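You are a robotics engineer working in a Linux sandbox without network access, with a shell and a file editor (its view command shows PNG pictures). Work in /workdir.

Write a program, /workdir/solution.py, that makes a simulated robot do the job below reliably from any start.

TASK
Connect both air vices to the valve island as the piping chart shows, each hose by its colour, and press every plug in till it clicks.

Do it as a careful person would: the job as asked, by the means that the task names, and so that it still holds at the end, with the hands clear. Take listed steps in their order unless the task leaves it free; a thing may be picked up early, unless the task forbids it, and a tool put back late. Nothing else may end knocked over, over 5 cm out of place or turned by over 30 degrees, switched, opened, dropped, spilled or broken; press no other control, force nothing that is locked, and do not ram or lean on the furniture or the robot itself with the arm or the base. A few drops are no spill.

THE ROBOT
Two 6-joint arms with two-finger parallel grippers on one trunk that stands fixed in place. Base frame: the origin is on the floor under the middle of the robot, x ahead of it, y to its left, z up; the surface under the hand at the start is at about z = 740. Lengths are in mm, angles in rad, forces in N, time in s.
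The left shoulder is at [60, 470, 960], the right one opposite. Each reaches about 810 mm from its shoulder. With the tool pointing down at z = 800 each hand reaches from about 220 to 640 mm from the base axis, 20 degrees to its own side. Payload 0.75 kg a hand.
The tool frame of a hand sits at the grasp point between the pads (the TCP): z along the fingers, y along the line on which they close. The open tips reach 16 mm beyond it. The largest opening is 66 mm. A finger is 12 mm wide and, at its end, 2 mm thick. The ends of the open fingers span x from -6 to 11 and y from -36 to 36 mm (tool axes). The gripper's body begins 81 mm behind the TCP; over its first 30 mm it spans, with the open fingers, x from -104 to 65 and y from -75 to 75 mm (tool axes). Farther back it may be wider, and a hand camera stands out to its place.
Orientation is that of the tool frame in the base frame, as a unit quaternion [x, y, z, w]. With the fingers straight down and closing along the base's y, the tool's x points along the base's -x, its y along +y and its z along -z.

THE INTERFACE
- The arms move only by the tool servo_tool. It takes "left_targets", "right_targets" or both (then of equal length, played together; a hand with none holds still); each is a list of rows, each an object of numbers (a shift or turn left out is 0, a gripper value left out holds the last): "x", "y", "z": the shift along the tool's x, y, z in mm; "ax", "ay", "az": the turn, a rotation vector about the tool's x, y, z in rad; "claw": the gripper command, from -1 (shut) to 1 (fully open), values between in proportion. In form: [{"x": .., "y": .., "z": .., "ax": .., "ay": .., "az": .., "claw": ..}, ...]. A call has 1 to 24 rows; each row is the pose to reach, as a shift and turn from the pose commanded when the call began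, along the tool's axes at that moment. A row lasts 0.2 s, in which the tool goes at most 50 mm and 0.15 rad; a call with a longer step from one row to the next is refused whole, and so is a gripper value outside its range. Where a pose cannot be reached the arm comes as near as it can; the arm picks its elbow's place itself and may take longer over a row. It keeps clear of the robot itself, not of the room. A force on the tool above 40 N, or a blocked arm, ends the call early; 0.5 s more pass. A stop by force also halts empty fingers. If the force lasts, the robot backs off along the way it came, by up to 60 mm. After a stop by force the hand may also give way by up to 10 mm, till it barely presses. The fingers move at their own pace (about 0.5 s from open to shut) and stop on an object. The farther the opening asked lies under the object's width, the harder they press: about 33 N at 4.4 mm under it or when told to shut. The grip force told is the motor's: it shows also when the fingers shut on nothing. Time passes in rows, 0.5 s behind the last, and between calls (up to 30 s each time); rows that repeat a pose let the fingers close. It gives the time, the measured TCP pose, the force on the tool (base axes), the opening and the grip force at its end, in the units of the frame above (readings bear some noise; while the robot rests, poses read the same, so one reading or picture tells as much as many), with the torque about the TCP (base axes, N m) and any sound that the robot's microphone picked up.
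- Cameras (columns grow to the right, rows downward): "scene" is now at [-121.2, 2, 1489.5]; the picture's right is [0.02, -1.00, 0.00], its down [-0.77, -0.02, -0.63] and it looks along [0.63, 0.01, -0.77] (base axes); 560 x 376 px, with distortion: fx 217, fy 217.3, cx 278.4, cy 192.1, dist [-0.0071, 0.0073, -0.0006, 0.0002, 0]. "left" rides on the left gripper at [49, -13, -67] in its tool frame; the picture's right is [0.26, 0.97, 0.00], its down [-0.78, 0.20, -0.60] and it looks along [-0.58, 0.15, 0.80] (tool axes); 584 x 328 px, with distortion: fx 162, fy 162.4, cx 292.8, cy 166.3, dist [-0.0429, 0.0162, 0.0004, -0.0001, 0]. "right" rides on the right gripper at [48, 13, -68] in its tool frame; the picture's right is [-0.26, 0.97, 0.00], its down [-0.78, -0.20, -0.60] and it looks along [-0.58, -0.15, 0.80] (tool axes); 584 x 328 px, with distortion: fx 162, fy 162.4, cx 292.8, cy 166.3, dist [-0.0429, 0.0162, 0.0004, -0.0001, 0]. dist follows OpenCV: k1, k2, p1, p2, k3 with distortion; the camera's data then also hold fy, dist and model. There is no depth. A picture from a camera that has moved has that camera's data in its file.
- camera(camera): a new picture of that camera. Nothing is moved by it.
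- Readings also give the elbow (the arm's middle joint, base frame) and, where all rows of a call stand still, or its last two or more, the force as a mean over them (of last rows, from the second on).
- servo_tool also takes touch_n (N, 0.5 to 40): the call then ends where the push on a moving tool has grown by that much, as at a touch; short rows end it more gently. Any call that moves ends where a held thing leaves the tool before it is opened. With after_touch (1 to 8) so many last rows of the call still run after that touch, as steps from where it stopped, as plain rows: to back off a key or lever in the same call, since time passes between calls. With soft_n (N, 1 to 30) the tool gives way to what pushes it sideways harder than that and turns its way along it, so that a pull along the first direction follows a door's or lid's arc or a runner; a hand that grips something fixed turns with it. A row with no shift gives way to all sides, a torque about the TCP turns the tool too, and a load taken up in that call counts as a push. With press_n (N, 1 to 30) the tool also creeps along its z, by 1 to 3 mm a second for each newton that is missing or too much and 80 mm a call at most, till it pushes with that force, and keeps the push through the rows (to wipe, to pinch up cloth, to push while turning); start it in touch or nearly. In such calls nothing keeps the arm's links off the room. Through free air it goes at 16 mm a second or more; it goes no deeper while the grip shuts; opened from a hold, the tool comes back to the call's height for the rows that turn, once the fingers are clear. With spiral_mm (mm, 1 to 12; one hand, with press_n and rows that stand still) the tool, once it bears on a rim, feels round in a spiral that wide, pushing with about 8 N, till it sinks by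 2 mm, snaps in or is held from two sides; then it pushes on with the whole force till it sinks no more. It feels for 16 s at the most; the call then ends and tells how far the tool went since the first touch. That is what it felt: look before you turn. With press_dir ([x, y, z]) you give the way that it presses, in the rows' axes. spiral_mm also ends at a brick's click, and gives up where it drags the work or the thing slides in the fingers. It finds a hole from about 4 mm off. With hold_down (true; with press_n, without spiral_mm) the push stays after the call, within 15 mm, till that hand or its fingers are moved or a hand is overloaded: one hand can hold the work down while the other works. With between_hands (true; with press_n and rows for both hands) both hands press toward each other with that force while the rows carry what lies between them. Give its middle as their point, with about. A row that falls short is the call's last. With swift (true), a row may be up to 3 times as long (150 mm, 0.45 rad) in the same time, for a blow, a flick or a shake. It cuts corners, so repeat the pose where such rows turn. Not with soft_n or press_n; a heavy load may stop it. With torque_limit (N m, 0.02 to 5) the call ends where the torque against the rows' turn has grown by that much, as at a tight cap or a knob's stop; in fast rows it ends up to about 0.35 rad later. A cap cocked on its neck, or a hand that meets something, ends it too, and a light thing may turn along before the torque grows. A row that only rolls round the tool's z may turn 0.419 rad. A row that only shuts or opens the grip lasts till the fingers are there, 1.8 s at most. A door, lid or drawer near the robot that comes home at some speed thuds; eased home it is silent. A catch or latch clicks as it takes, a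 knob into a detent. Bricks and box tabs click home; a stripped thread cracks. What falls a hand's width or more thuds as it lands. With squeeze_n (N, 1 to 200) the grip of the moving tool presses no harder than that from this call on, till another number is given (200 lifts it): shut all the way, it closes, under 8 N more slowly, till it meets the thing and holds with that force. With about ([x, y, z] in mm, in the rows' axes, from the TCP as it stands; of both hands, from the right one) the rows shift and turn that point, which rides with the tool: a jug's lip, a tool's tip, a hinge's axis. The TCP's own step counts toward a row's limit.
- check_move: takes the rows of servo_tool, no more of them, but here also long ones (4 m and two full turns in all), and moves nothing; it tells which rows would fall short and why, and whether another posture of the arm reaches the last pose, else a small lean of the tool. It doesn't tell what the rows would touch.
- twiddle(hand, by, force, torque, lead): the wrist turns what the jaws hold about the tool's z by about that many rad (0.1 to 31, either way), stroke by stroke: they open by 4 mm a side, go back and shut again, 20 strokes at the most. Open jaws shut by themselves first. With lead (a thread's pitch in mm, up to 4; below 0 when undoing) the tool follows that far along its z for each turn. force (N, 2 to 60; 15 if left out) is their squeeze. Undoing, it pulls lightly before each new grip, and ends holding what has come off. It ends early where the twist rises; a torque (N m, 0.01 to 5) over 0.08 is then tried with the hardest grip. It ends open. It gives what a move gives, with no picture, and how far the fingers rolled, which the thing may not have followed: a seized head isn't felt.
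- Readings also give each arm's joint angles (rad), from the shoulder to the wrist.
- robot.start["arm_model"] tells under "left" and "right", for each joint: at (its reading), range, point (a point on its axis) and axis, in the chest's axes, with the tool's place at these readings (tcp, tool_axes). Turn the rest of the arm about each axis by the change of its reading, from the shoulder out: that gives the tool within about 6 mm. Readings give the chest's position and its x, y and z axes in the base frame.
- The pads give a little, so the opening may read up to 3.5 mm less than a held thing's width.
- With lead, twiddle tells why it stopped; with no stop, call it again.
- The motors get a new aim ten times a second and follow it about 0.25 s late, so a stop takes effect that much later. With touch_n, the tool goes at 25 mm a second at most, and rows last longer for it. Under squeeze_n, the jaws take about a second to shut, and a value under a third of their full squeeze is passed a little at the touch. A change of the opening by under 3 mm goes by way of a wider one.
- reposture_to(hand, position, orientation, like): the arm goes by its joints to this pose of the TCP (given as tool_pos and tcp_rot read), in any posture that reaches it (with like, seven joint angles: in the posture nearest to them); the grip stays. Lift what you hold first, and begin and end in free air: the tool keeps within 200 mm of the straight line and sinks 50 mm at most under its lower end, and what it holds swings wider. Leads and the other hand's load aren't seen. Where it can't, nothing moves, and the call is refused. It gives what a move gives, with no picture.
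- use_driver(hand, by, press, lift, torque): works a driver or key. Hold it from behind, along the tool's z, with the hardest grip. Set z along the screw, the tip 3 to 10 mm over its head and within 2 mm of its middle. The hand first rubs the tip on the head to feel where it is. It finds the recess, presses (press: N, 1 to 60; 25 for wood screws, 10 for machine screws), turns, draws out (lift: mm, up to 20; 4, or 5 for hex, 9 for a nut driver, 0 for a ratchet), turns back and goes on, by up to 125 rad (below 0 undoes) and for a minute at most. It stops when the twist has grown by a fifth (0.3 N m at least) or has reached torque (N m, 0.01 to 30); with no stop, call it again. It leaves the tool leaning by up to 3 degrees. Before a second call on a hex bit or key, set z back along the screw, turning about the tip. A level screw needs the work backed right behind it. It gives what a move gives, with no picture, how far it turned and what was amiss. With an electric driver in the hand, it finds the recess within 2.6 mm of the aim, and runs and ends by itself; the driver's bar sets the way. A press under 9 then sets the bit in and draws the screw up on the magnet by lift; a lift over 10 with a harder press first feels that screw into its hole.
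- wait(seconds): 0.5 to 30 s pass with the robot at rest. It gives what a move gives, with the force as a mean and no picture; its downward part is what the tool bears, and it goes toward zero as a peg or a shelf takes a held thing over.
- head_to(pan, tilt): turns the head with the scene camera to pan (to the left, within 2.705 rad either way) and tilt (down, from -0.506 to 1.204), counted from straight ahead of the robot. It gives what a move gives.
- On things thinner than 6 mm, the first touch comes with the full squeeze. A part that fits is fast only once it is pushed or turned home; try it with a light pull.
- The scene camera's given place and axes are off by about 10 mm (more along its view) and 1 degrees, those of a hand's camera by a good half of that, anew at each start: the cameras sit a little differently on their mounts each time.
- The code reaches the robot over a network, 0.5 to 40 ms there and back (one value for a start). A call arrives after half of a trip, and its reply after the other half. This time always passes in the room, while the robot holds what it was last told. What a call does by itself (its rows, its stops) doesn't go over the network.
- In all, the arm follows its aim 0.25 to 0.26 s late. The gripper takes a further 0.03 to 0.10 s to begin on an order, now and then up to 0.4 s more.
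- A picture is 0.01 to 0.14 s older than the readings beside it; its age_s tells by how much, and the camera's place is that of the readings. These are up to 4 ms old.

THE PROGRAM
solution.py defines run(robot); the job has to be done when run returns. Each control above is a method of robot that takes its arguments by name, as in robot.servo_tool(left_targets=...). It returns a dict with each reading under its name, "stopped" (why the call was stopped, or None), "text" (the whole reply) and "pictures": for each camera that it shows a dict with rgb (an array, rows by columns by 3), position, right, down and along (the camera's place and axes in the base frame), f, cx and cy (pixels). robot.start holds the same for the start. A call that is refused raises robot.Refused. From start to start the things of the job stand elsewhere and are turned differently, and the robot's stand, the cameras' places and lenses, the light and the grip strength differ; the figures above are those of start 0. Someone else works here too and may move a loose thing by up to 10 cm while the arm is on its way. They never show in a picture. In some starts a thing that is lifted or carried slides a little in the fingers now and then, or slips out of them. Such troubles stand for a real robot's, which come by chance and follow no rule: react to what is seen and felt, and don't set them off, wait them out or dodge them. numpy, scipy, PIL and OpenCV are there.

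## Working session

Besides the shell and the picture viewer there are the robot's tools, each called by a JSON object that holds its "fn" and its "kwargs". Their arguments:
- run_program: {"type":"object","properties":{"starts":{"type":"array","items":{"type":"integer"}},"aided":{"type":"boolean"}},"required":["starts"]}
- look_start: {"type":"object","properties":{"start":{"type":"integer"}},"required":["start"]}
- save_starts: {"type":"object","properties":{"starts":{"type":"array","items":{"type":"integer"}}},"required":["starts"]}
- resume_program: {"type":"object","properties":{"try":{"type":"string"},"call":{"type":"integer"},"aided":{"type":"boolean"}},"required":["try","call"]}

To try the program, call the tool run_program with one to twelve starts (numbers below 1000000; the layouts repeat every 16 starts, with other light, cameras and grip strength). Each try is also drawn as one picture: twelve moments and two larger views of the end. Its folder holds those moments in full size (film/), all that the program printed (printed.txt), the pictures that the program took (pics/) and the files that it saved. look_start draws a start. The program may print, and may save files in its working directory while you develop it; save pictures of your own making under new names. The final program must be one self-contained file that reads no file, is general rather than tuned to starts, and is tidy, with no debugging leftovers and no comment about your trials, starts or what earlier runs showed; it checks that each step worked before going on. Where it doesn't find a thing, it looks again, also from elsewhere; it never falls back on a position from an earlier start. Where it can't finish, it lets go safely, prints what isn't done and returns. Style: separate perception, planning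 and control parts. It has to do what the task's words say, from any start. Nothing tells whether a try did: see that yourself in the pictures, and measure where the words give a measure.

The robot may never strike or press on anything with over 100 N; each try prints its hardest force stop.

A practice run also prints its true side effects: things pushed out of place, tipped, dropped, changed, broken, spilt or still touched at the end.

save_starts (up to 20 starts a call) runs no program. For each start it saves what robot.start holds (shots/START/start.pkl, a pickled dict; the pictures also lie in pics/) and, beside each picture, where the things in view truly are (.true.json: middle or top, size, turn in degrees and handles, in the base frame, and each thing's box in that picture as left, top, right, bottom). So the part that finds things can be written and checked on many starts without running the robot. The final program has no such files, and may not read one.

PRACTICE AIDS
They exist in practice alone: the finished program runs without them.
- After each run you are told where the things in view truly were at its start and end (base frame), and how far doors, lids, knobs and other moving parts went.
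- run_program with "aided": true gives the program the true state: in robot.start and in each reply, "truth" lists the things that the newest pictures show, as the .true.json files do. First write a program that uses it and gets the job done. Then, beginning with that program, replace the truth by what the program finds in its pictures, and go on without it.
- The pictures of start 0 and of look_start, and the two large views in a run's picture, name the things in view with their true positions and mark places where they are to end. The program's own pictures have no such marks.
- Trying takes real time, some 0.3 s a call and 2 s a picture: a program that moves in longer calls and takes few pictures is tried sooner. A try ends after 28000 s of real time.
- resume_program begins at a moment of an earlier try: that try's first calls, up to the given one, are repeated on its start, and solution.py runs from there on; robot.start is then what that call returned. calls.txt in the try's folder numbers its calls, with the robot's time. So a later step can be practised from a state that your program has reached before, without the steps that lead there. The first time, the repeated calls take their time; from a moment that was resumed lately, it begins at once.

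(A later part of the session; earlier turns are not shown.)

```bash
cd /workdir && cat src/d_hoses.py src/e_clearance.py
```

```text
# ======================================================================================
# Perception: plugs and hoses
# ======================================================================================

STUB = 50.0


@dataclass
class Plug:
    """A plug's middle and the direction of its stem; `port` names the port that it sits in."""
    colour: str
    middle: np.ndarray
    axis: np.ndarray
    port: str = None

    @property
    def tip(self):
        return self.middle + PLUG_HALF * self.axis

    @property
    def tail(self):
        return self.middle - PLUG_HALF * self.axis


@dataclass
class Hose:
    """Two plugs and the course of the hose from the first to the second."""
    plugs: tuple
    course: np.ndarray
    fit: float

    def lies_on(self, other):
        """Whether it crosses the other hose and is the upper one there."""
        own, others = (np.vstack([hose.plugs[0].tip, hose.plugs[0].middle, hose.course, hose.plugs[1].middle,
                                  hose.plugs[1].tip]) for hose in (self, other))
        gaps = norm(own[:, None, :2] - others[:, :2])
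        i, j = np.unravel_index(gaps.argmin(), gaps.shape)
        return gaps[i, j] < 10 and own[max(i - 3, 0):i + 4, 2].mean() > others[max(j - 3, 0):j + 4, 2].mean() + 1


def sphere_directions(count):
    k = np.arange(count) + 0.5
    z = 1 - 2 * k / count
    turn = k * np.pi * (3 - np.sqrt(5))
    return np.column_stack([np.sqrt(1 - z * z) * np.cos(turn), np.sqrt(1 - z * z) * np.sin(turn), z])


def mean_over_views(views, images, points, doubt=0.3):
    """The images' mean value at the points; sharper views count for more, and `doubt` as zero."""
    total, weights = 0.0, doubt
    for view, image in zip(views, images):
        values, seen = view.sample(image, points)
        weight = seen * np.clip(view.focal[0] / np.maximum(view.depth(points), 50), 0.4, 1.0)
        total, weights = total + weight * values, weights + weight
    return total / weights


def outside_rod(origin, rays, middle, axis, span, radius):
    """How far each ray passes outside a round rod, in mm; below zero where it hits it."""
    centre = middle + axis * (span[0] + span[1]) / 2 - origin
    slant = rays @ axis
    broadside = np.sqrt(np.maximum(1 - slant ** 2, 1e-4))
    along = np.abs(centre @ axis - (rays @ centre) * slant) / broadside
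    across = np.abs(rays @ np.cross(axis, centre)) / broadside
    cap = np.abs(slant) * np.sqrt(np.maximum(radius ** 2 - across ** 2, 0))
    return np.maximum(across - radius, along - broadside * (span[1] - span[0]) / 2 - cap)


class PlugWindow:
    """The pixels of one view round a plug, to be compared with the plug's outline."""

    def __init__(self, view, plug, margin, nudge):
        self.view = view
        self.grain = view.depth(plug.middle) / view.focal[0]
        self.sideways = frame(plug.middle - view.place, view.axes[:, 0])[:, :2]
        middle = plug.middle + self.sideways @ nudge[:2]
        corners = view.project(middle + (STUB + margin) * sphere_directions(30))
        low = np.clip(corners.min(0), 1, view.size - 1).astype(int)
        high = np.clip(corners.max(0), 1, view.size - 1).astype(int)
        stride = max(int(0.9 / self.grain), 1)
        u, v = np.mgrid[low[0]:high[0]:stride, low[1]:high[1]:stride].reshape(2, -1)
        self.rays, self.tint = np.zeros((0, 3)), np.zeros(0)
        if len(u) == 0:
            return
        rays = view.rays(np.column_stack([u, v]))

        def outside(span, radius):
            return outside_rod(view.place, rays, middle, plug.axis, span, radius)

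        body = outside(PLUG_BODY, PLUG_RADIUS)
        metal = np.minimum(outside((PLUG_BODY[1], PLUG_HALF), 3.0), outside((-PLUG_HALF, PLUG_BODY[0]), 4.0))
        beside_stub = outside((-STUB + 6, PLUG_BODY[0]), HOSE_RADIUS + margin) < 0
        keep = ((body < margin) | beside_stub) & (view.clear()[v, u] > 0) & ((metal > 0) | (margin > 6))
        self.rays, self.tint = rays[keep], view.tint(plug.colour)[v[keep], u[keep]]
        if len(self.tint):
            self.tint = np.minimum(self.tint / np.clip(np.percentile(self.tint, 90), 0.55, 1.0), 1)

    def outline(self, middle, axis, nudge, softness):
        """How much of each pixel the plug's body and the hose's end would fill.

        `nudge` is this view's own error: a shift across the sight line and a swelling of the outline.
        """
        origin = self.view.place - self.sideways @ nudge[:2]
        body = outside_rod(origin, self.rays, middle, axis, PLUG_BODY, PLUG_RADIUS)
        hose = outside_rod(origin, self.rays, middle, axis, (-STUB - 10, -PLUG_HALF), HOSE_RADIUS)
        blur = max(0.55 * self.grain, softness)
        return 0.5 - 0.5 * np.tanh((np.minimum(body, hose) - nudge[2]) / (2 * blur))


def fit_plug(views, plug, shift_spread, turn_spread, slack=None):
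    """Fit a plug's outline to the views; return it and how well it matches, in all and in the last view.

    The spreads are 3 x 3 matrices whose columns span the error that the guess may have.
    `slack` tells for each view how far its sight line may be off, in mm.
    """
    slack = [0.4 + 0.003 * norm(plug.middle - view.place) for view in views] if slack is None else slack
    facing = [k for k, view in enumerate(views) if view.depth(plug.middle) > max(40, 0.4 * norm(plug.middle - view.place))]
    slack = np.column_stack([slack, slack, np.full(len(views), 0.6)])
    x = np.zeros(6 + 3 * len(views))

    def pose(y):
        return plug.middle + shift_spread @ y[:3], rot(turn_spread @ y[3:6]) @ plug.axis

    for softness, margin in ((1.0, 9.0), (0.5, 5.0), (0.25, 4.0)):
        current = Plug(plug.colour, *pose(x))
        windows = {k: PlugWindow(views[k], current, margin, slack[k] * x[6 + 3 * k:][:3]) for k in facing}
        windows = {k: w for k, w in windows.items() if len(w.tint) > 12 and w.tint.max() > 0.5}
        for _ in range(5):
            normal, pull, both, either = np.eye(len(x)), x.copy(), np.zeros(len(views)), np.full(len(views), 0.1)
            for k, window in windows.items():
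                own = np.r_[0:6, 6 + 3 * k:9 + 3 * k]
                trials = x[own] + np.vstack([np.zeros(9), 0.01 * np.eye(9)])
                fills = np.array([window.outline(*pose(y), slack[k] * y[6:], softness) for y in trials])
                slope, miss = (fills[1:] - fills[0]) / 0.01, fills[0] - window.tint
                normal[np.ix_(own, own)] += 2 * slope @ slope.T
                pull[own] += 2 * slope @ miss
                both[k] += np.minimum(fills[0], window.tint).sum()
                either[k] += np.maximum(fills[0], window.tint).sum()
            change = np.linalg.solve(normal, pull)
            x = x - change / max(1.0, np.abs(change).max() / 0.6)
    return Plug(plug.colour, *pose(x)), both.sum() / either.sum(), both[-1] / either[-1]


def end_overhang(view, plug, end):
    """How far one end of a held plug's hexagonal body is seen beyond where it should be, in mm."""
    across = frame(plug.axis, view.tool[1][:, 1])[:, 0]
    side = np.cross(across, plug.axis)
    side *= np.sign(side @ (view.place - plug.middle))
    spots, steps = np.arange(-6.5, 6.6, 0.5), np.arange(-3, 3.01, 0.1)
    if view.opening < (HELD_WIDTHS[0] + HELD_WIDTHS[1]) / 2:
        heights = PLUG_CORNER - np.abs(spots) * np.tan(rad(30))
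    else:
        heights = np.minimum((PLUG_CORNER - np.abs(spots)) * np.tan(rad(60)), PLUG_FLAT)
    rim = plug.middle + end * plug.axis + spots[:, None] * across + heights[:, None] * side
    chroma = np.subtract(view.rgb[..., 2], view.rgb[..., 0], dtype=np.float32) * (1 if plug.colour == 'blue' else -1)
    profiles, _ = view.sample(chroma, rim[:, None] + np.sign(end) * steps[:, None] * plug.axis)
    inside = np.maximum(profiles[:, :15].mean(1, keepdims=True), 20)
    fill = np.clip(profiles / inside, 0, 1.2)
    drop = -np.gradient(cv2.GaussianBlur(fill, (0, 1), 3).sum(0))
    around = drop[6:-6].argmax() + np.arange(13)
    return np.average(steps[around], weights=np.maximum(drop[around] - 0.6 * drop[around[6]], 1e-9))


def fit_held_plug(view, held):
    """Measure a plug between the fingers, in tool axes; return it and how well it matches.

    It can slide along itself. It can also roll toward the fingertips, which is nearly along the
    line of sight and shows only in the length of its body.
    """
    tcp, axes = view.tool
    plug = Plug(held.colour, tcp + axes @ held.middle, axes @ held.axis)
    plug, match, _ = fit_plug([view], plug, np.outer(plug.axis, (4, 0, 0)), np.zeros((3, 3)), slack=[0.5])
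    for _ in range(4):
        back, front = (end_overhang(view, plug, end) for end in PLUG_BODY)
        middle = plug.middle + (front - back) / 2 * plug.axis
        sight = axes @ ((middle - view.place) @ axes * (1, 0, 1))
        nearer = (norm(sight) - PLUG_FLAT) * (front + back) / (PLUG_BODY[1] - PLUG_BODY[0] + front + back)
        plug = replace(plug, middle=middle - nearer * unit(sight))
    return replace(held, middle=(plug.middle - tcp) @ axes), match


def laid_down(plug):
    """The plug as it must lie, given that the table bears it."""
    if plug.middle[2] < TABLE_Z + 13 and abs(plug.axis[2]) < 0.2:
        return Plug(plug.colour, np.r_[plug.middle[:2], TABLE_Z + 8], unit(plug.axis * (1, 1, 0)))
    return Plug(plug.colour, plug.middle + max(TABLE_Z + 8 - plug.middle[2], 0) * UP, plug.axis)


def guess_poses(views, colour, near):
    """Rough poses for a plug near this place: a thick body with a thin hose behind it.

    Where another hose passes its stem it may as well point the other way, which gives a second pose.
    """
    middles = near + 4.0 * np.array(list(itertools.product((-1, 0, 1), repeat=3)))
    middles = middles[middles[:, 2] > TABLE_Z + 2]
    axes = sphere_directions(700)
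    axes = axes[(axes[:, 2] < 0.4) & (near[2] - 45 * axes[:, 2] > TABLE_Z)]

    def along(images, stations):
        points = middles[:, None] + np.reshape(stations, (-1, 1, 1, 1)) * axes
        return mean_over_views(views, images, points.astype(np.float32)).mean(0)

    tints = [view.tint(colour) for view in views]
    score = (1.5 * along([view.ridge(colour) for view in views], [-29, -36, -43, -50])
             + along(tints, [-11, -1, 8]) - 0.7 * along(tints, [17, 24]))
    turned = score * (axes @ axes[score.max(0).argmax()] < 0)
    places = [np.unravel_index(part.argmax(), part.shape) for part in (score, turned) if part.max() >= 0.75 * score.max()]
    return [Plug(colour, middles[i], axes[j]) for i, j in places]


def plug_support(view, thickness, points):
    """Per point, how much this view's blob there is as thick as a plug, and the view's weight."""
    values, seen = view.sample(thickness, points)
    scale = view.focal[0] / np.maximum(view.depth(points), 50)
    radius = values / scale
    return np.clip((radius - 3.2) / 2.5, 0, 1) * (radius < 16), seen * np.clip(scale, 0.4, 1.0)


def find_plugs(views, colour, known, top):
    """The loose plugs of one colour below the height `top`, apart from the known ones; each a list of its possible poses."""
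    grid = np.mgrid[170:680:5, -600:660:5, TABLE_Z + 8:top:5].reshape(3, -1).T.astype(np.float32)
    blobs = [(cv2.resize(view.tint(colour), None, fx=2, fy=2) > 0.5).astype(np.uint8) for view in views]
    thickness = [cv2.dilate(cv2.distanceTransform(blob, cv2.DIST_L2, 5), np.ones((5, 5)))[::2, ::2] / 2 for blob in blobs]
    supports = [plug_support(view, np.ascontiguousarray(t), grid) for view, t in zip(views, thickness)]
    support, weight = (np.array(part, np.float32) for part in zip(*supports))
    alive = (support > 0.3).sum(0) >= 2
    grid, support, weight = grid[alive], support[:, alive], weight[:, alive]

    def explain(plug):
        for k, view in enumerate(views):
            rays = unit(grid - view.place)
            support[k, outside_rod(view.place, rays, plug.middle, plug.axis, PLUG_BODY, PLUG_RADIUS) < 4] *= 0.3
        support[:, norm(grid - plug.middle) < 16] = 0

    for plug in known:
        explain(plug)
    found = []
    for _ in range(12):
        score = (support * weight).sum(0) / (weight.sum(0) + 0.4)
        if len(found) + len(known) >= 6 or len(score) == 0 or score.max() < 0.42:
            break
        peak = grid[score.argmax()]
        near = (norm(grid - peak) < 11) & (score > 0.8 * score.max())
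        fits = [fit_plug(views, guess, 4 * np.eye(3), 0.15 * np.eye(3))[:2]
                for guess in guess_poses(views, colour, grid[near].mean(0).astype(float))]
        poses = [laid_down(plug) for plug, match in sorted(fits, key=lambda fit: -fit[1]) if match > 0.5]
        support[:, norm(grid - peak) < 12] = 0
        if poses and all(norm(poses[0].middle - other.middle) > 13 for other in known + sum(found, [])):
            found.append(poses)
            explain(poses[0])
    return found


def trace_hose(views, ridges, start, ends):
    """Follow the hose from a plug; for each possible far plug, the best course and its fit."""
    step = 10.0
    count = int(HOSE_LENGTH / step)
    turns = np.array([[0, 0]] + [[bend * np.cos(a), bend * np.sin(a)] for bend, n in ((0.14, 6), (0.3, 10), (0.5, 12))
                                 for a in np.arange(n) * 2 * np.pi / n])
    points = start.tail + np.r_[np.zeros((1, 3)), 2.5 * np.eye(3), -2.5 * np.eye(3)]
    headings, scores, courses = np.tile(-start.axis, (len(points), 1)), np.zeros(len(points)), points[:, None]
    results = [(-np.inf, None)] * len(ends)
    for k in range(1, count + 3):
        side = unit(np.cross(headings, [0.48, 0.05, 0.87]))
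        ahead = unit(headings[:, None] + turns[:, :1] * side[:, None] + turns[:, 1:] * np.cross(headings, side)[:, None])
        reached = points[:, None] + step * ahead
        probes = np.stack([reached, reached - ahead * step / 2])
        gain = mean_over_views(views, ridges, probes, 0.15).mean(0) - 0.9 * np.sum(turns ** 2, 1)
        total = (scores[:, None] + gain - 0.3 * np.maximum(TABLE_Z - 1 - reached[..., 2], 0)).ravel()
        reached, ahead = reached.reshape(-1, 3), ahead.reshape(-1, 3)
        order = np.argsort(-total)[:3000]
        cells = np.round(np.column_stack([reached[order] / 4, ahead[order] * 2.5]) + 500) @ 1000.0 ** np.arange(-2, 4)
        keep = order[np.sort(np.unique(cells, return_index=True)[1])[:250]]
        points, headings, scores = reached[keep], ahead[keep], total[keep]
        courses = np.concatenate([courses[keep // len(turns)], points[:, None]], 1)
        for n, end in enumerate(ends) if k >= count - 3 else ():
            fits = (scores - 0.25 * norm(points - end.tail) - 2 * norm(headings - end.axis) ** 2) / k
            if fits.max() > results[n][0]:
                results[n] = (float(fits.max()), courses[fits.argmax()])
    return results


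def find_hoses(views, colour, plugs):
    """Pair the plugs of one colour, each given by its possible poses, into at most two hoses."""
    ridges = [np.maximum(view.ridge(colour), 0.5 * view.tint(colour)) for view in views]
    poses = [(k, pose) for k, own in enumerate(plugs) for pose in own]
    best = {}
    for i, start in poses:
        ends = [(j, end) for j, end in poses if j != i and norm(end.tail - start.tail) < HOSE_LENGTH + 15]
        traces = trace_hose(views, ridges, start, [end for _, end in ends]) if ends else []
        for (j, end), (fit, course) in zip(ends, traces):
            pair = frozenset((i, j))
            if fit > 0.15 and (pair not in best or fit > best[pair].fit):
                best[pair] = Hose((start, end), course, fit)
    choices = [[pair] for pair in best] + [list(two) for two in itertools.combinations(best, 2) if not two[0] & two[1]]
    return [best[pair] for pair in max(choices, key=lambda pairs: sum(best[p].fit for p in pairs), default=[])]


@dataclass
class Bench:
    """The rig, and the plugs and hoses as they were last seen."""
    rig: Rig
    plugs: list
    hoses: list

    @property
    def filled(self):
        return {plug.port for plug in self.plugs if plug.port}

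    @property
    def unfinished(self):
        return [hose for hose in self.hoses if not all(plug.port for plug in hose.plugs)]

    def is_clear(self):
        """Whether a hose is plainly seen for each connection that is still to be made."""
        return sum(hose.fit > 0.45 for hose in self.unfinished) == sum(not {a, b} <= self.filled for a, b, _ in PIPING)

    def open_ports(self, colour):
        """The ports of those connections of a colour that are not begun."""
        return [port for *pair, own in PIPING if own == colour and not self.filled & set(pair) for port in pair]


def seated_plug(rig, port):
    colour = next(colour for *pair, colour in PIPING if port in pair)
    return Plug(colour, rig.ports[port] + (PLUG_HALF - STEM_DEPTH) * UP, -UP, port)


def shows_plug(views, rig, port):
    """Whether the views show a plug of the right colour in a port."""
    plug = seated_plug(rig, port)
    return mean_over_views(views, [view.tint(plug.colour) for view in views], plug.middle[None])[0] > 0.3


def see_bench(views, rig, filled):
    """Find the loose plugs and all hoses, given which ports are filled."""
    bench = Bench(rig, [], [])
    for colour in COLOURS:
        pairs = [[seated_plug(rig, port) for port in pair if port in filled] for *pair, own in PIPING if own == colour]
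        seated = sum(pairs, [])
        loose = find_plugs(views, colour, seated, 880) if len(seated) < 4 else []
        hoses = find_hoses(views, colour, [pair for pair in pairs if len(pair) == 1] + loose)
        hoses = sorted(hoses, key=lambda hose: -hose.fit)[:sum(len(pair) < 2 for pair in pairs)]
        bench.plugs += seated + [plug for hose in hoses for plug in hose.plugs if plug.port is None]
        bench.hoses += hoses + [hose for pair in pairs if len(pair) == 2
                                for hose in find_hoses(views, colour, [[plug] for plug in pair])]
    return bench


# ======================================================================================
# Planning: what the arms must keep clear of
# ======================================================================================

# Low and high corners of the rig's parts in its own axes: the island and the chart, then a vice.
ISLAND_BLOCKS = [((-48, -124, 0), (80, 124, 9)), ((-40, -105, 0), (70, 105, 42)), ((16, -105, 0), (72, 105, 68)),
                 ((-15, -137, 0), (60, 137, 45)), ((90, -420, 0), (400, 420, 270))]
VICE_BLOCKS = [((-57, 162, 0), (57, 413, 13)), ((-29, 186, 0), (29, 302, 62)), ((-39, 328, 0), (39, 411, 64))]
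RIG_BLOCKS = np.array(ISLAND_BLOCKS + VICE_BLOCKS + [(np.multiply(high, (1, -1, 1)), np.multiply(low, (1, -1, 1)))
                                                     for low, high in VICE_BLOCKS], float)

# Balls that fill a finger (y counted from its pad) and the left gripper's body: x, y, z, radius.
FINGER_BALLS = np.array([(-2, 2, 15, 2), (5.5, 2, 15, 2), (-2, 3.6, 9, 3.6), (5, 3.6, 9, 3.6), (1.5, 5.7, 1, 6.5),
                         (2, 8.4, -9, 8.5), (3, 12.5, -22, 12), (4, 18, -40, 17), (6, 18, -60, 21)])
BODY_BALLS = np.array([(-3, y, -94, 26) for y in (-56, -28, 0, 28, 56)]
                      + [(-86, 0, -118, 28), (-50, 0, -112, 21), (47, -13, -72, 20)]
                      + [(0, 0, z, 36) for z in (-130, -165, -200)], float)


def hand_balls(hand, opening, held=None):
    """Balls that fill the hand, and the plug that it holds, in tool axes."""
    finger = FINGER_BALLS + [0, opening / 2, 0, 0]
    plug = np.zeros((0, 4)) if held is None else plug_balls(held)
    return np.vstack([finger, finger * [1, -1, 1, 1], BODY_BALLS * [1, SIDE[hand], 1, 1], plug])


def plug_balls(plug):
    return np.array([np.r_[plug.middle + along * plug.axis, radius]
                     for along, radius in ((19, 4), (4, 9), (-7, 9), (-19, 4))])


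def hose_balls(course):
    points = np.vstack([course, (course[1:] + course[:-1]) / 2])
    return np.column_stack([points, np.full(len(points), HOSE_RADIUS)])


def gap_between(balls, others):
    """For each set of balls, the narrowest gap to the other balls."""
    if len(others) == 0:
        return np.full(len(balls), np.inf)
    a, b = balls[..., :3], others[:, :3]
    square = np.sum(a * a, -1)[..., None] + np.sum(b * b, -1) - 2 * a @ b.T
    return (np.sqrt(np.maximum(square, 0)) - others[:, 3] - balls[..., 3:]).min((1, 2))


class Obstacles:
    """The firm things (table, deck, rig, seated plugs) and the yielding ones (hoses, loose plugs).

    The plug `wanted` and the hose's end behind it, and the port `aimed_at`, are left out.
    """

    def __init__(self, bench, wanted=None, aimed_at=None, carried=None, firm_only=False):
        self.rig = bench.rig
        firm = [[np.r_[mouth - depth * UP, 11]] for name, mouth in bench.rig.ports.items() if name != aimed_at
                for depth in (9, 20)]
        yielding = [np.zeros((0, 4))]
        for plug in bench.plugs:
            if plug is not wanted:
                (firm if plug.port else yielding).append(plug_balls(plug))
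        for hose in bench.hoses:
            if hose is not carried:
                balls = hose_balls(hose.course)
                own_end = any(plug is wanted for plug in hose.plugs)
                yielding.append(balls[norm(balls[:, :3] - wanted.middle) > 110] if own_end else balls)
        self.firm, self.yielding = np.vstack(firm), np.vstack(yielding[:1] if firm_only else yielding)

    def gaps(self, hand, path, balls):
        """For each posture of a path, the arm's gap to firm things and to yielding ones.

        The fingertips and a held plug may touch the table, so they are not measured against it.
        """
        placed = []
        for q in path:
            tcp, axes, joints, _ = arm_chain(hand, q)
            forearm = joints[3] + np.linspace(0.13, 0.8, 6)[:, None] * (joints[2] - joints[3])
            placed.append(np.column_stack([np.vstack([tcp + balls[:, :3] @ axes.T, forearm]),
                                           np.r_[balls[:, 3], np.full(6, 32.0)]]))
        placed = np.array(placed)
        centres, radii = placed[..., :3], placed[..., 3]
        local = ((centres - self.rig.middle) @ self.rig.axes)[:, :, None]
        beyond = np.abs(local - RIG_BLOCKS.mean(1)) - np.abs(RIG_BLOCKS[:, 1] - RIG_BLOCKS[:, 0]) / 2
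        blocks = (norm(np.maximum(beyond, 0)) + np.minimum(beyond.max(-1), 0)).min(2)
        deck = np.hypot(np.maximum(centres[..., 0] - DECK_EDGE, 0), np.maximum(centres[..., 2] - DECK_Z, 0))
        table = np.where(radii > 10, centres[..., 2] - TABLE_Z, np.inf)
        firm = (np.minimum(np.minimum(blocks, deck), table) - radii).min(1)
        return np.minimum(firm, gap_between(placed, self.firm)), gap_between(placed, self.yielding)
```

```bash
cd /workdir && cat src/f_motion.py src/g_steps.py
```

```text
# ======================================================================================
# Planning: postures and paths
# ======================================================================================

# Where the left hand's camera looks from: eye, target, and the side that the fingers hide.
PARK = ((300, 430, 1080), (380, 350, 750), (1, 0, 0))
SURVEY = (PARK, ((270, 300, 970), (290, 300, 748), (1, 0, 0)), ((400, 380, 950), (530, 350, 800), (1, 0, 0.5)),
          ((470, 430, 950), (520, 270, 790), (0.5, -1, 0.5)), ((380, 200, 980), (400, 260, 748), (0, -1, 0)),
          ((470, 250, 980), (540, 230, 800), (1, 0.4, 0)), ((370, 190, 930), (540, 260, 800), (0, 0, 1)),
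          ((410, 100, 940), (540, 110, 790), (0, 0, 1)), ((450, 40, 970), (540, -20, 800), (1, -0.5, 0)),
          ((300, 60, 970), (320, 0, 748), (1, -0.3, 0)), ((380, 130, 980), (380, 60, 748), (0.3, 1, 0)),
          ((350, 120, 1080), (600, 50, 830), (0, 0, 1)))
LOOKOUTS = (PARK, ((250, 290, 1030), (280, 270, 748), (1, 0, 0)), ((270, 60, 1040), (320, 40, 748), (1, 0, 0)),
            ((310, 180, 1080), (540, 160, 780), (1, 0, 0)))
MORE_LOOKOUTS = (((400, 380, 1110), (560, 300, 780), (1, 0, 0)), ((400, 100, 1130), (590, 40, 780), (1, 0, 0)),
                 ((310, 190, 1040), (300, 150, 748), (0.3, -1, 0)), ((250, 400, 1010), (270, 390, 748), (1, 0, 0)))


def lookout(hand, view, shift=(0, 0, 0)):
    """The posture for one of the views above, mirrored for the right hand; None if it is out of reach."""
    eye, target, ahead = np.multiply(view, (1.0, SIDE[hand], 1.0))
    return inverse(hand, *viewing_pose(hand, eye + shift, target + shift, ahead))


def shortfall(value, wanted):
    return max(0.0, 1 - value / wanted)


def strain(q):
    """How ill a posture suits fine work: a straight wrist or elbow. Infinite if it can't be used."""
    if q is None or q[4] < 0.3 or q[2] < 0.42 or np.any(q < JOINT_MIN + 0.1) or np.any(q > JOINT_MAX - 0.1):
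        return np.inf
    return shortfall(q[4] - 0.3, 0.3) + shortfall(q[2] - 0.42, 0.35)


def crowding(obstacles, hand, path, balls, room):
    """The cost of having less than `room` along a path. Infinite if it hits something firm."""
    firm, yielding = (gaps.min() for gaps in obstacles.gaps(hand, path, balls))
    return np.inf if firm < 0.5 else 3 * shortfall(firm, room) + min(shortfall(yielding, room), 1.5)


def subdivide(hand, path, shift, turn):
    """Postures along a path of joint-linear legs, at most `shift` and `turn` apart."""
    steps = []
    for start, end in zip(path, path[1:]):
        poses = [forward(hand, q) for q in np.linspace(start, end, 5)]
        need = max(max(norm(a[0] - b[0]) / shift, norm(rotvec(a[1].T @ b[1])) / turn) for a, b in zip(poses, poses[1:]))
        steps += list(np.linspace(start, end, int(4 * need) + 2)[1:])
    return steps


def glide(hand, poses):
    """Postures that take the tool straight from pose to pose, or None if the arm can't follow."""
    path = [inverse(hand, *poses[0])]
    for (start, first), (end, last) in zip(poses, poses[1:]):
        turn = rotvec(last @ first.T)
        count = int(max(norm(end - start) / 22, norm(turn) / 0.08)) + 1
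        path += [inverse(hand, start + share * (end - start), rot(share * turn) @ first)
                 for share in np.arange(1, count + 1) / count]
    if any(q is None or q[4] < 0.2 or q[2] < 0.35 or np.any(q > JOINT_MAX - 0.06) or np.any(q < JOINT_MIN + 0.06)
           for q in path):
        return None
    return path if np.abs(np.diff(path, axis=0)).max() < 0.5 else None


def route(hand, start, goal, obstacles, opening):
    """The clearest of a few ways from one posture to another for an empty hand."""
    park = lookout(hand, PARK)

    def ways_out(q):
        tcp, axes = forward(hand, q)
        shifts = ((0, 0, max(1000 - tcp[2], 30)), (min(330 - tcp[0], -30), 0, max(950 - tcp[2], 30)), -90 * axes[:, 2])
        vias = [inverse(hand, tcp + shift, axes) for shift in shifts]
        return [[]] + [[via] for via in vias if via is not None and via[4] > 0.2 and np.abs(via - q).max() < 1.3]

    def cost(way):
        path = subdivide(hand, way, 35, 0.25)
        firm, yielding = obstacles.gaps(hand, path, hand_balls(hand, opening))
        return (len(path) + 30 * np.sum(np.maximum(1 - firm / 25, 0) ** 2) + 300 * np.sum(firm < 0)
                + 6 * np.sum(np.clip(1 - yielding / 25, 0, 2)))

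    ways = [[start] + out + back + [goal] for out in ways_out(start) for back in ways_out(goal)]
    return min(ways + [[start, park, goal]], key=cost)[1:]


# ======================================================================================
# Planning: grips, insertions and the next step
# ======================================================================================

# The fingers lean toward the stem, so that the hose passes the gripper and the camera sees the port.
LEAN_COSTS = {rad(35): 0.0, rad(25): 0.4, rad(15): 1.0}
OPENING_COSTS = {34.0: 0.0, 26.0: 0.5}
ROLLS = rad(np.r_[-165:-30:15, -30:30:5, 30:181:15])
# How far the fingertips pass the plug's axis: at best, for pressing it home, and for just moving it.
FULL_REACH, FIRM_REACH, LEAST_REACH = 11.0, 6.0, 3.0
RELEASE_OPENING = 30.0
STAND_OFF = 70.0
HOVER = 40.0
# With one plug upright, the hose arches over and its other plug stands about this far away.
ARCH_SPAN = 270.0
FAIR_COST = 14.0


@dataclass
class Grip:
    """A hand's pose round a plug or its hose; `side` points from there toward the hand's camera."""
    hand: str
    lean: float
    opening: float
    side: np.ndarray
    reach: float
    tcp: np.ndarray
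    axes: np.ndarray
    held: Plug
    cost: float = 0.0
    on_hose: bool = False

    @property
    def lift(self):
        """The way by which the open hand comes and the plug leaves."""
        way = UP + 0.3 * self.side
        return unit(way - self.axes[:, 1] * (way @ self.axes[:, 1]))

    def pose(self, away=0.0):
        return self.tcp + away * self.lift, self.axes


@dataclass
class Step:
    """One plug to be taken and either pressed into `port` or laid down at a better `place`."""
    hose: Hose
    plug: Plug
    grip: Grip
    cost: float
    port: str = None
    heading: float = 0.0
    place: Plug = None

    @property
    def far_plug(self):
        return self.hose.plugs[self.hose.plugs[0] is self.plug]


def held_plug(colour, lean, reach):
    """Where a plug lies in tool axes when the fingertips pass its axis by `reach` and stop short of the stem."""
    axis, side = np.array([np.cos(lean), 0, np.sin(lean)]), np.array([np.sin(lean), 0, -np.cos(lean)])
    return Plug(colour, (axis @ TIP_CORNERS[1] - 7.3) * axis + (side @ TIP_CORNERS[0] + reach) * side, axis)


def grip_round(hand, plug, lean, opening, side):
    """The grip from this side, as deep as the table allows; None if that is too shallow."""
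    axes = frame(plug.axis * np.sin(lean) - side * np.cos(lean), plug.axis)

    def room(width):
        tips = np.vstack([TIP_CORNERS + (0, y, 0) for y in (-width / 2 - 2, width / 2 + 2)])
        lowest = plug.middle[2] + ((tips - held_plug(None, lean, 0).middle) @ axes[2]).min()
        return (lowest - TABLE_Z) / max(side[2], 1e-3)

    reach = min(room(2 * PLUG_RADIUS), room(opening) + 2.5, FULL_REACH)
    if reach < LEAST_REACH:
        return None
    held = held_plug(plug.colour, lean, reach)
    return Grip(hand, lean, opening, side, reach, plug.middle - axes @ held.middle, axes, held)


def grips_for(hand, plug, obstacles, leans=LEAN_COSTS, openings=OPENING_COSTS):
    """The usable grips of one hand on a plug."""
    top = frame(plug.axis, UP + (-0.01, 0, 0))[:, 0]
    grips = []
    for roll, lean, opening in itertools.product(ROLLS, leans, openings):
        side = rot(roll * plug.axis) @ top
        grip = grip_round(hand, plug, lean, opening, side) if side[2] > -0.2 else None
        if grip is None:
            continue
        path = [inverse(hand, *grip.pose(away)) for away in (0, 25, STAND_OFF)]
        grip.cost = (LEAN_COSTS[lean] + OPENING_COSTS[opening] + 1.5 * (top[2] - side[2]) + 4 * shortfall(grip.reach, 8)
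                     + max(map(strain, path)))
        if np.isfinite(grip.cost):
            grip.cost += (crowding(obstacles, hand, path, hand_balls(hand, opening), 12)
                          + 2 * crowding(obstacles, hand, path[:1], hand_balls(hand, 20), 4))
        if np.isfinite(grip.cost):
            grips.append(grip)
    return grips


def adjusted_grip(grip, plug, obstacles):
    """The grip most like a planned one on the plug as it is now seen; None if there is none."""
    leans = [lean for lean in LEAN_COSTS if lean <= grip.lean]
    grips = [other for other in grips_for(grip.hand, plug, obstacles, leans, [grip.opening])
             if other.reach >= min(grip.reach - 1, FIRM_REACH)]
    return min(grips, key=lambda other: other.cost + 4 * norm(rotvec(other.axes @ grip.axes.T)), default=None)


def side_view(grip, plug, obstacles):
    """A posture from which the camera sees the plug at an angle to the grip's own line of sight."""
    options = []
    for roll, away in itertools.product(rad([-45, 45, -30, 30, 0]), (70, 110)):
        turn = rot(roll * plug.axis)
        q = inverse(grip.hand, plug.middle + turn @ (grip.tcp - plug.middle + away * grip.side), turn @ grip.axes)
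        if np.isfinite(strain(q)):
            options.append((crowding(obstacles, grip.hand, [q], hand_balls(grip.hand, 66), 25) + 0.3 * strain(q)
                            - 2 * abs(roll) + away / 200, q))
    cost, q = min(options, key=lambda option: option[0], default=(np.inf, None))
    return q if np.isfinite(cost) else inverse(grip.hand, *grip.pose(STAND_OFF))


def port_pose(held, mouth, heading, height, back=0.0):
    """The tool pose that holds a plug upright with its tip `height` over a port and `back` before it."""
    ahead = np.array([np.cos(heading), np.sin(heading), 0])
    axes = frame(-UP, ahead) @ frame(held.axis, np.array([0, 0, 1.0])).T
    return mouth + height * UP - back * ahead - axes @ held.tip, axes


def headings_for(hand, held, mouth, obstacles):
    """The cost of each usable direction from which a hand can bring a held plug to a port."""
    costs = {}
    for heading in rad(np.arange(-70, 71, 5)):
        path = [inverse(hand, *port_pose(held, mouth, heading, height, back))
                for height, back in ((-STEM_DEPTH, 0), (HOVER, 0), (HOVER, 45), (HOVER, 90))]
        cost = 0.3 * abs(heading) + max(map(strain, path))
        if np.isfinite(cost):
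            cost += crowding(obstacles, hand, path, hand_balls(hand, RELEASE_OPENING), 12)
        if np.isfinite(cost):
            costs[heading] = cost
    return costs


def turning_cost(axes, held, mouth, heading, far_end):
    """The cost of turning a plug from its grip to the port, and of a hose that then runs over the hand."""
    turn = norm(rotvec(port_pose(held, mouth, heading, 0)[1] @ axes.T))
    overhead = -unit((far_end - mouth)[:2]) @ (np.cos(heading), np.sin(heading))
    return 0.5 * turn + 1.5 * max(overhead - 0.4, 0)


def carry_path(hand, start, held, mouth, heading, far_plug, obstacles):
    """A path from the lifted pose to the hover over a port; None if there is none.

    A free hose is first drawn along in front of the rig, so that its far plug trails clear of it.
    """
    ends = [port_pose(held, mouth, heading, HOVER, 90), port_pose(held, mouth, heading, HOVER)]
    tcp, axes = port_pose(held, mouth, heading, HOVER + 20)
    vias = [[(tcp - depth * obstacles.rig.axes[:, 0] + rise * UP, axes)] for rise in (0, 60) for depth in (160, 110)]
    options = []
    for rank, via in enumerate([[]] + vias if far_plug.port else vias + [[]]):
        path = glide(hand, [start] + via + ends)
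        if path is None:
            continue
        cost = 0.2 * rank + crowding(obstacles, hand, path, hand_balls(hand, 17, held), 15)
        span = max(norm(forward(hand, q)[0] - far_plug.middle) for q in path)
        if far_plug.port and span > max(340, norm(start[0] - far_plug.middle) + 10):
            continue
        options.append((cost, path))
    cost, path = min(options, key=lambda option: option[0], default=(np.inf, None))
    return path if np.isfinite(cost) else None


def shift_path(grip, plug, place, obstacles):
    """A path that lifts a gripped plug and lays it down at another place; None if there is none."""
    turn = rot_z(np.arctan2(*place.axis[1::-1]) - np.arctan2(*plug.axis[1::-1]))
    tcp, axes = place.middle + turn @ (grip.tcp - plug.middle) + 4 * UP, turn @ grip.axes
    lifted = grip.pose(STAND_OFF)
    path = glide(grip.hand, [lifted, (np.r_[tcp[:2], max(lifted[0][2], tcp[2] + 50)], axes), (tcp, axes)])
    if path is None or np.isinf(crowding(obstacles, grip.hand, path, hand_balls(grip.hand, 17), 10)):
        return None
    return path


def trailing_plug(plug, mouth, rig):
    """Where a hose's far plug will come to stand when the near one is brought to a port."""
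    place = plug.middle[:2]
    for lead in (mouth[:2] - 160 * rig.axes[:2, 0], mouth[:2]):
        place = lead + (place - lead) * min(1.0, ARCH_SPAN / norm(place - lead))
    return Plug(plug.colour, np.r_[place, TABLE_Z + 18], unit(np.r_[unit(place - mouth[:2]), -1]))


class Planner:
    """Chooses the next step on a bench as it was last seen.

    `setbacks` lists the hand and the plug's place of each step that went wrong.
    """

    def __init__(self, bench, setbacks):
        self.bench, self.setbacks = bench, setbacks
        self._headings = {}

    def headings(self, grip, port):
        key = (grip.hand, grip.lean, port)
        if key not in self._headings:
            self._headings[key] = headings_for(grip.hand, held_plug(None, grip.lean, 9), self.bench.rig.ports[port],
                                               Obstacles(self.bench, aimed_at=port))
        return self._headings[key]

    def grips(self, plug, obstacles, reach=FIRM_REACH, **choices):
        """For each hand and lean, the best few grips that are at least `reach` deep."""
        kinds = {}
        for hand in SIDE:
            for grip in grips_for(hand, plug, obstacles, **choices):
                grip.cost += sum(1.5 if other == hand else 0.7 for other, place in self.setbacks
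                                 if norm(place - plug.middle) < 25)
                if grip.reach >= reach:
                    kinds.setdefault((hand, grip.lean), []).append(grip)
        return [grip for grips in kinds.values() for grip in sorted(grips, key=lambda grip: grip.cost)[:12]]

    def insertions(self, hose, plug, grips, port, far_end):
        """For each grip, a few steps into this port."""
        mouth = self.bench.rig.ports[port]
        for grip in grips:
            costs = {heading: cost + turning_cost(grip.axes, grip.held, mouth, heading, far_end)
                     for heading, cost in self.headings(grip, port).items()}
            for heading in sorted(costs, key=costs.get)[:9:4]:
                yield Step(hose, plug, grip, grip.cost + costs[heading], port, heading)

    def steps_for(self, hose, plug, far_plug, grips):
        """The steps that seat a plug; those that begin a hose bear the likely cost of finishing it."""
        rig, steps = self.bench.rig, []
        if far_plug.port:
            return list(self.insertions(hose, plug, grips, PARTNER[far_plug.port], far_plug.middle))
        for port in self.bench.open_ports(plug.colour):
            mouth, partner = rig.ports[port], PARTNER[port]
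            foot = trailing_plug(far_plug, mouth, rig)
            span = foot.middle[:2] - mouth[:2]
            swing = np.arccos(np.clip(unit(span) @ unit(rig.ports[partner] - mouth)[:2], -1, 1))
            firsts = list(self.insertions(hose, plug, grips, port, foot.middle)) if swing < 2.0 else []
            if firsts:
                seconds = self.insertions(hose, foot, self.imagined_grips(foot), partner, mouth)
                outlook = (min([step.cost for step in seconds] + [8.0]) + 0.5 * swing
                           + 10 * shortfall(norm(span), ARCH_SPAN - 20))
                steps += [replace(step, cost=step.cost + outlook) for step in firsts]
        return steps

    def imagined_grips(self, plug):
        return self.grips(plug, Obstacles(self.bench, firm_only=True), openings=[max(OPENING_COSTS)])

    def ranked(self, steps):
        """Order steps: hoses near the rig first, and so that the other hose of a colour keeps good ports."""
        best = {}
        for step in steps:
            key = (id(step.hose), step.plug.colour, frozenset((step.port, PARTNER[step.port])))
            best[key] = min(best.get(key, np.inf), step.cost)

        def total(step):
            rest = [(step.port in pair, cost) for (hose, colour, pair), cost in best.items()
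                    if colour == step.plug.colour and hose != id(step.hose)]
            left = min([cost for taken, cost in rest if not taken] + [20.0])
            regret = left - min([cost for _, cost in rest] + [left])
            return step.cost + regret + (self.bench.rig.middle[0] - step.hose.course[:, 0].mean()) / 60

        return sorted(steps, key=total)

    def best_insertion(self, ends):
        steps = [step for hose, plug, far_plug in ends
                 for step in self.steps_for(hose, plug, far_plug, self.grips(plug, Obstacles(self.bench, plug)))]
        for step in self.ranked([step for step in steps if step.cost < FAIR_COST])[:60]:
            obstacles = Obstacles(self.bench, step.plug, step.port, step.hose)
            if carry_path(step.grip.hand, step.grip.pose(STAND_OFF), step.grip.held, self.bench.rig.ports[step.port],
                          step.heading, step.far_plug, obstacles) is not None:
                return step
        return None

    def plug_grips(self, hose, plug):
        return self.grips(plug, Obstacles(self.bench, plug), LEAST_REACH)

    def hose_grips(self, hose, plug):
        """Grips on the hose a little behind a plug."""
        course = hose.course if hose.plugs[0] is plug else hose.course[::-1]
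        obstacles, grips = Obstacles(self.bench, plug, carried=hose), []
        for k in (4, 7, 11):
            middle = np.r_[course[k, :2], max(course[k, 2], TABLE_Z + HOSE_RADIUS + 0.5)]
            piece = Plug(plug.colour, middle, unit(course[k - 2] - course[k + 2]))
            grips += [replace(grip, cost=grip.cost + k / 4, on_hose=True)
                      for grip in self.grips(piece, obstacles, LEAST_REACH)]
        return grips

    def places(self, plug, far_plug):
        """Places on the open table to which a plug can be swung or drawn, each with where the far plug then is."""
        swings = (0.3, 0.6, 1.0, 1.5, 2.0) if far_plug.port else (0.2, 0.4, 0.8, 1.3)
        for swing, draw in itertools.product(np.r_[swings, np.negative(swings)], (0,) if far_plug.port else (0, 150)):
            span = rot_z(swing) @ (plug.middle - far_plug.middle) * (1, 1, 0)
            middle = far_plug.middle + unit(span) * (ARCH_SPAN if far_plug.port else norm(span) + draw)
            axis = rot_z(swing) @ plug.axis
            place = Plug(plug.colour, np.r_[middle[:2], TABLE_Z + max(8, 3 - PLUG_HALF * axis[2])], axis)
            if DECK_EDGE + 100 < middle[0] < self.bench.rig.middle[0] - 90:
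                yield place, replace(far_plug, middle=far_plug.middle + draw * unit(span))

    def best_shift(self, ends, grips_on):
        """Move a plug to where it can be taken and seated better."""
        steps = []
        for hose, plug, far_plug in ends:
            grips = sorted(grips_on(hose, plug), key=lambda grip: grip.cost)[:16]
            obstacles = Obstacles(self.bench, plug, carried=hose)
            for place, drawn in self.places(plug, far_plug):
                grip = next((grip for grip in grips if shift_path(grip, plug, place, obstacles) is not None), None)
                if grip is not None:
                    outlook = [step.cost for step in self.steps_for(hose, place, drawn, self.imagined_grips(place))]
                    cost = grip.cost + min(outlook + [20.0]) + norm(place.middle - plug.middle) / 200
                    steps.append(Step(hose, plug, grip, cost, place=place))
        return min(steps, key=lambda step: step.cost, default=None)

    def turn(self, hose, plug, far_plug):
        """When a plug's turn comes: hoses that no other lies on, then plugs that lie on the rig, then hoses begun."""
        pinned = any(other.lies_on(hose) for other in self.bench.unfinished if other is not hose)
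        on_table = (plug.middle - self.bench.rig.middle) @ self.bench.rig.axes[:, 0] < -45
        return pinned, on_table, far_plug.port is None

    def next_step(self):
        """Seat a plug whose turn it is, or move it first, by its hose if need be. None if nothing goes."""
        groups = {}
        for hose in self.bench.unfinished:
            for plug, far_plug in (hose.plugs, hose.plugs[::-1]):
                if plug.port is None:
                    groups.setdefault(self.turn(hose, plug, far_plug), []).append((hose, plug, far_plug))
        for _, ends in sorted(groups.items()):
            step = (self.best_insertion(ends) or self.best_shift(ends, self.plug_grips)
                    or self.best_shift(ends, self.hose_grips))
            if step is not None:
                return step
        return None
```

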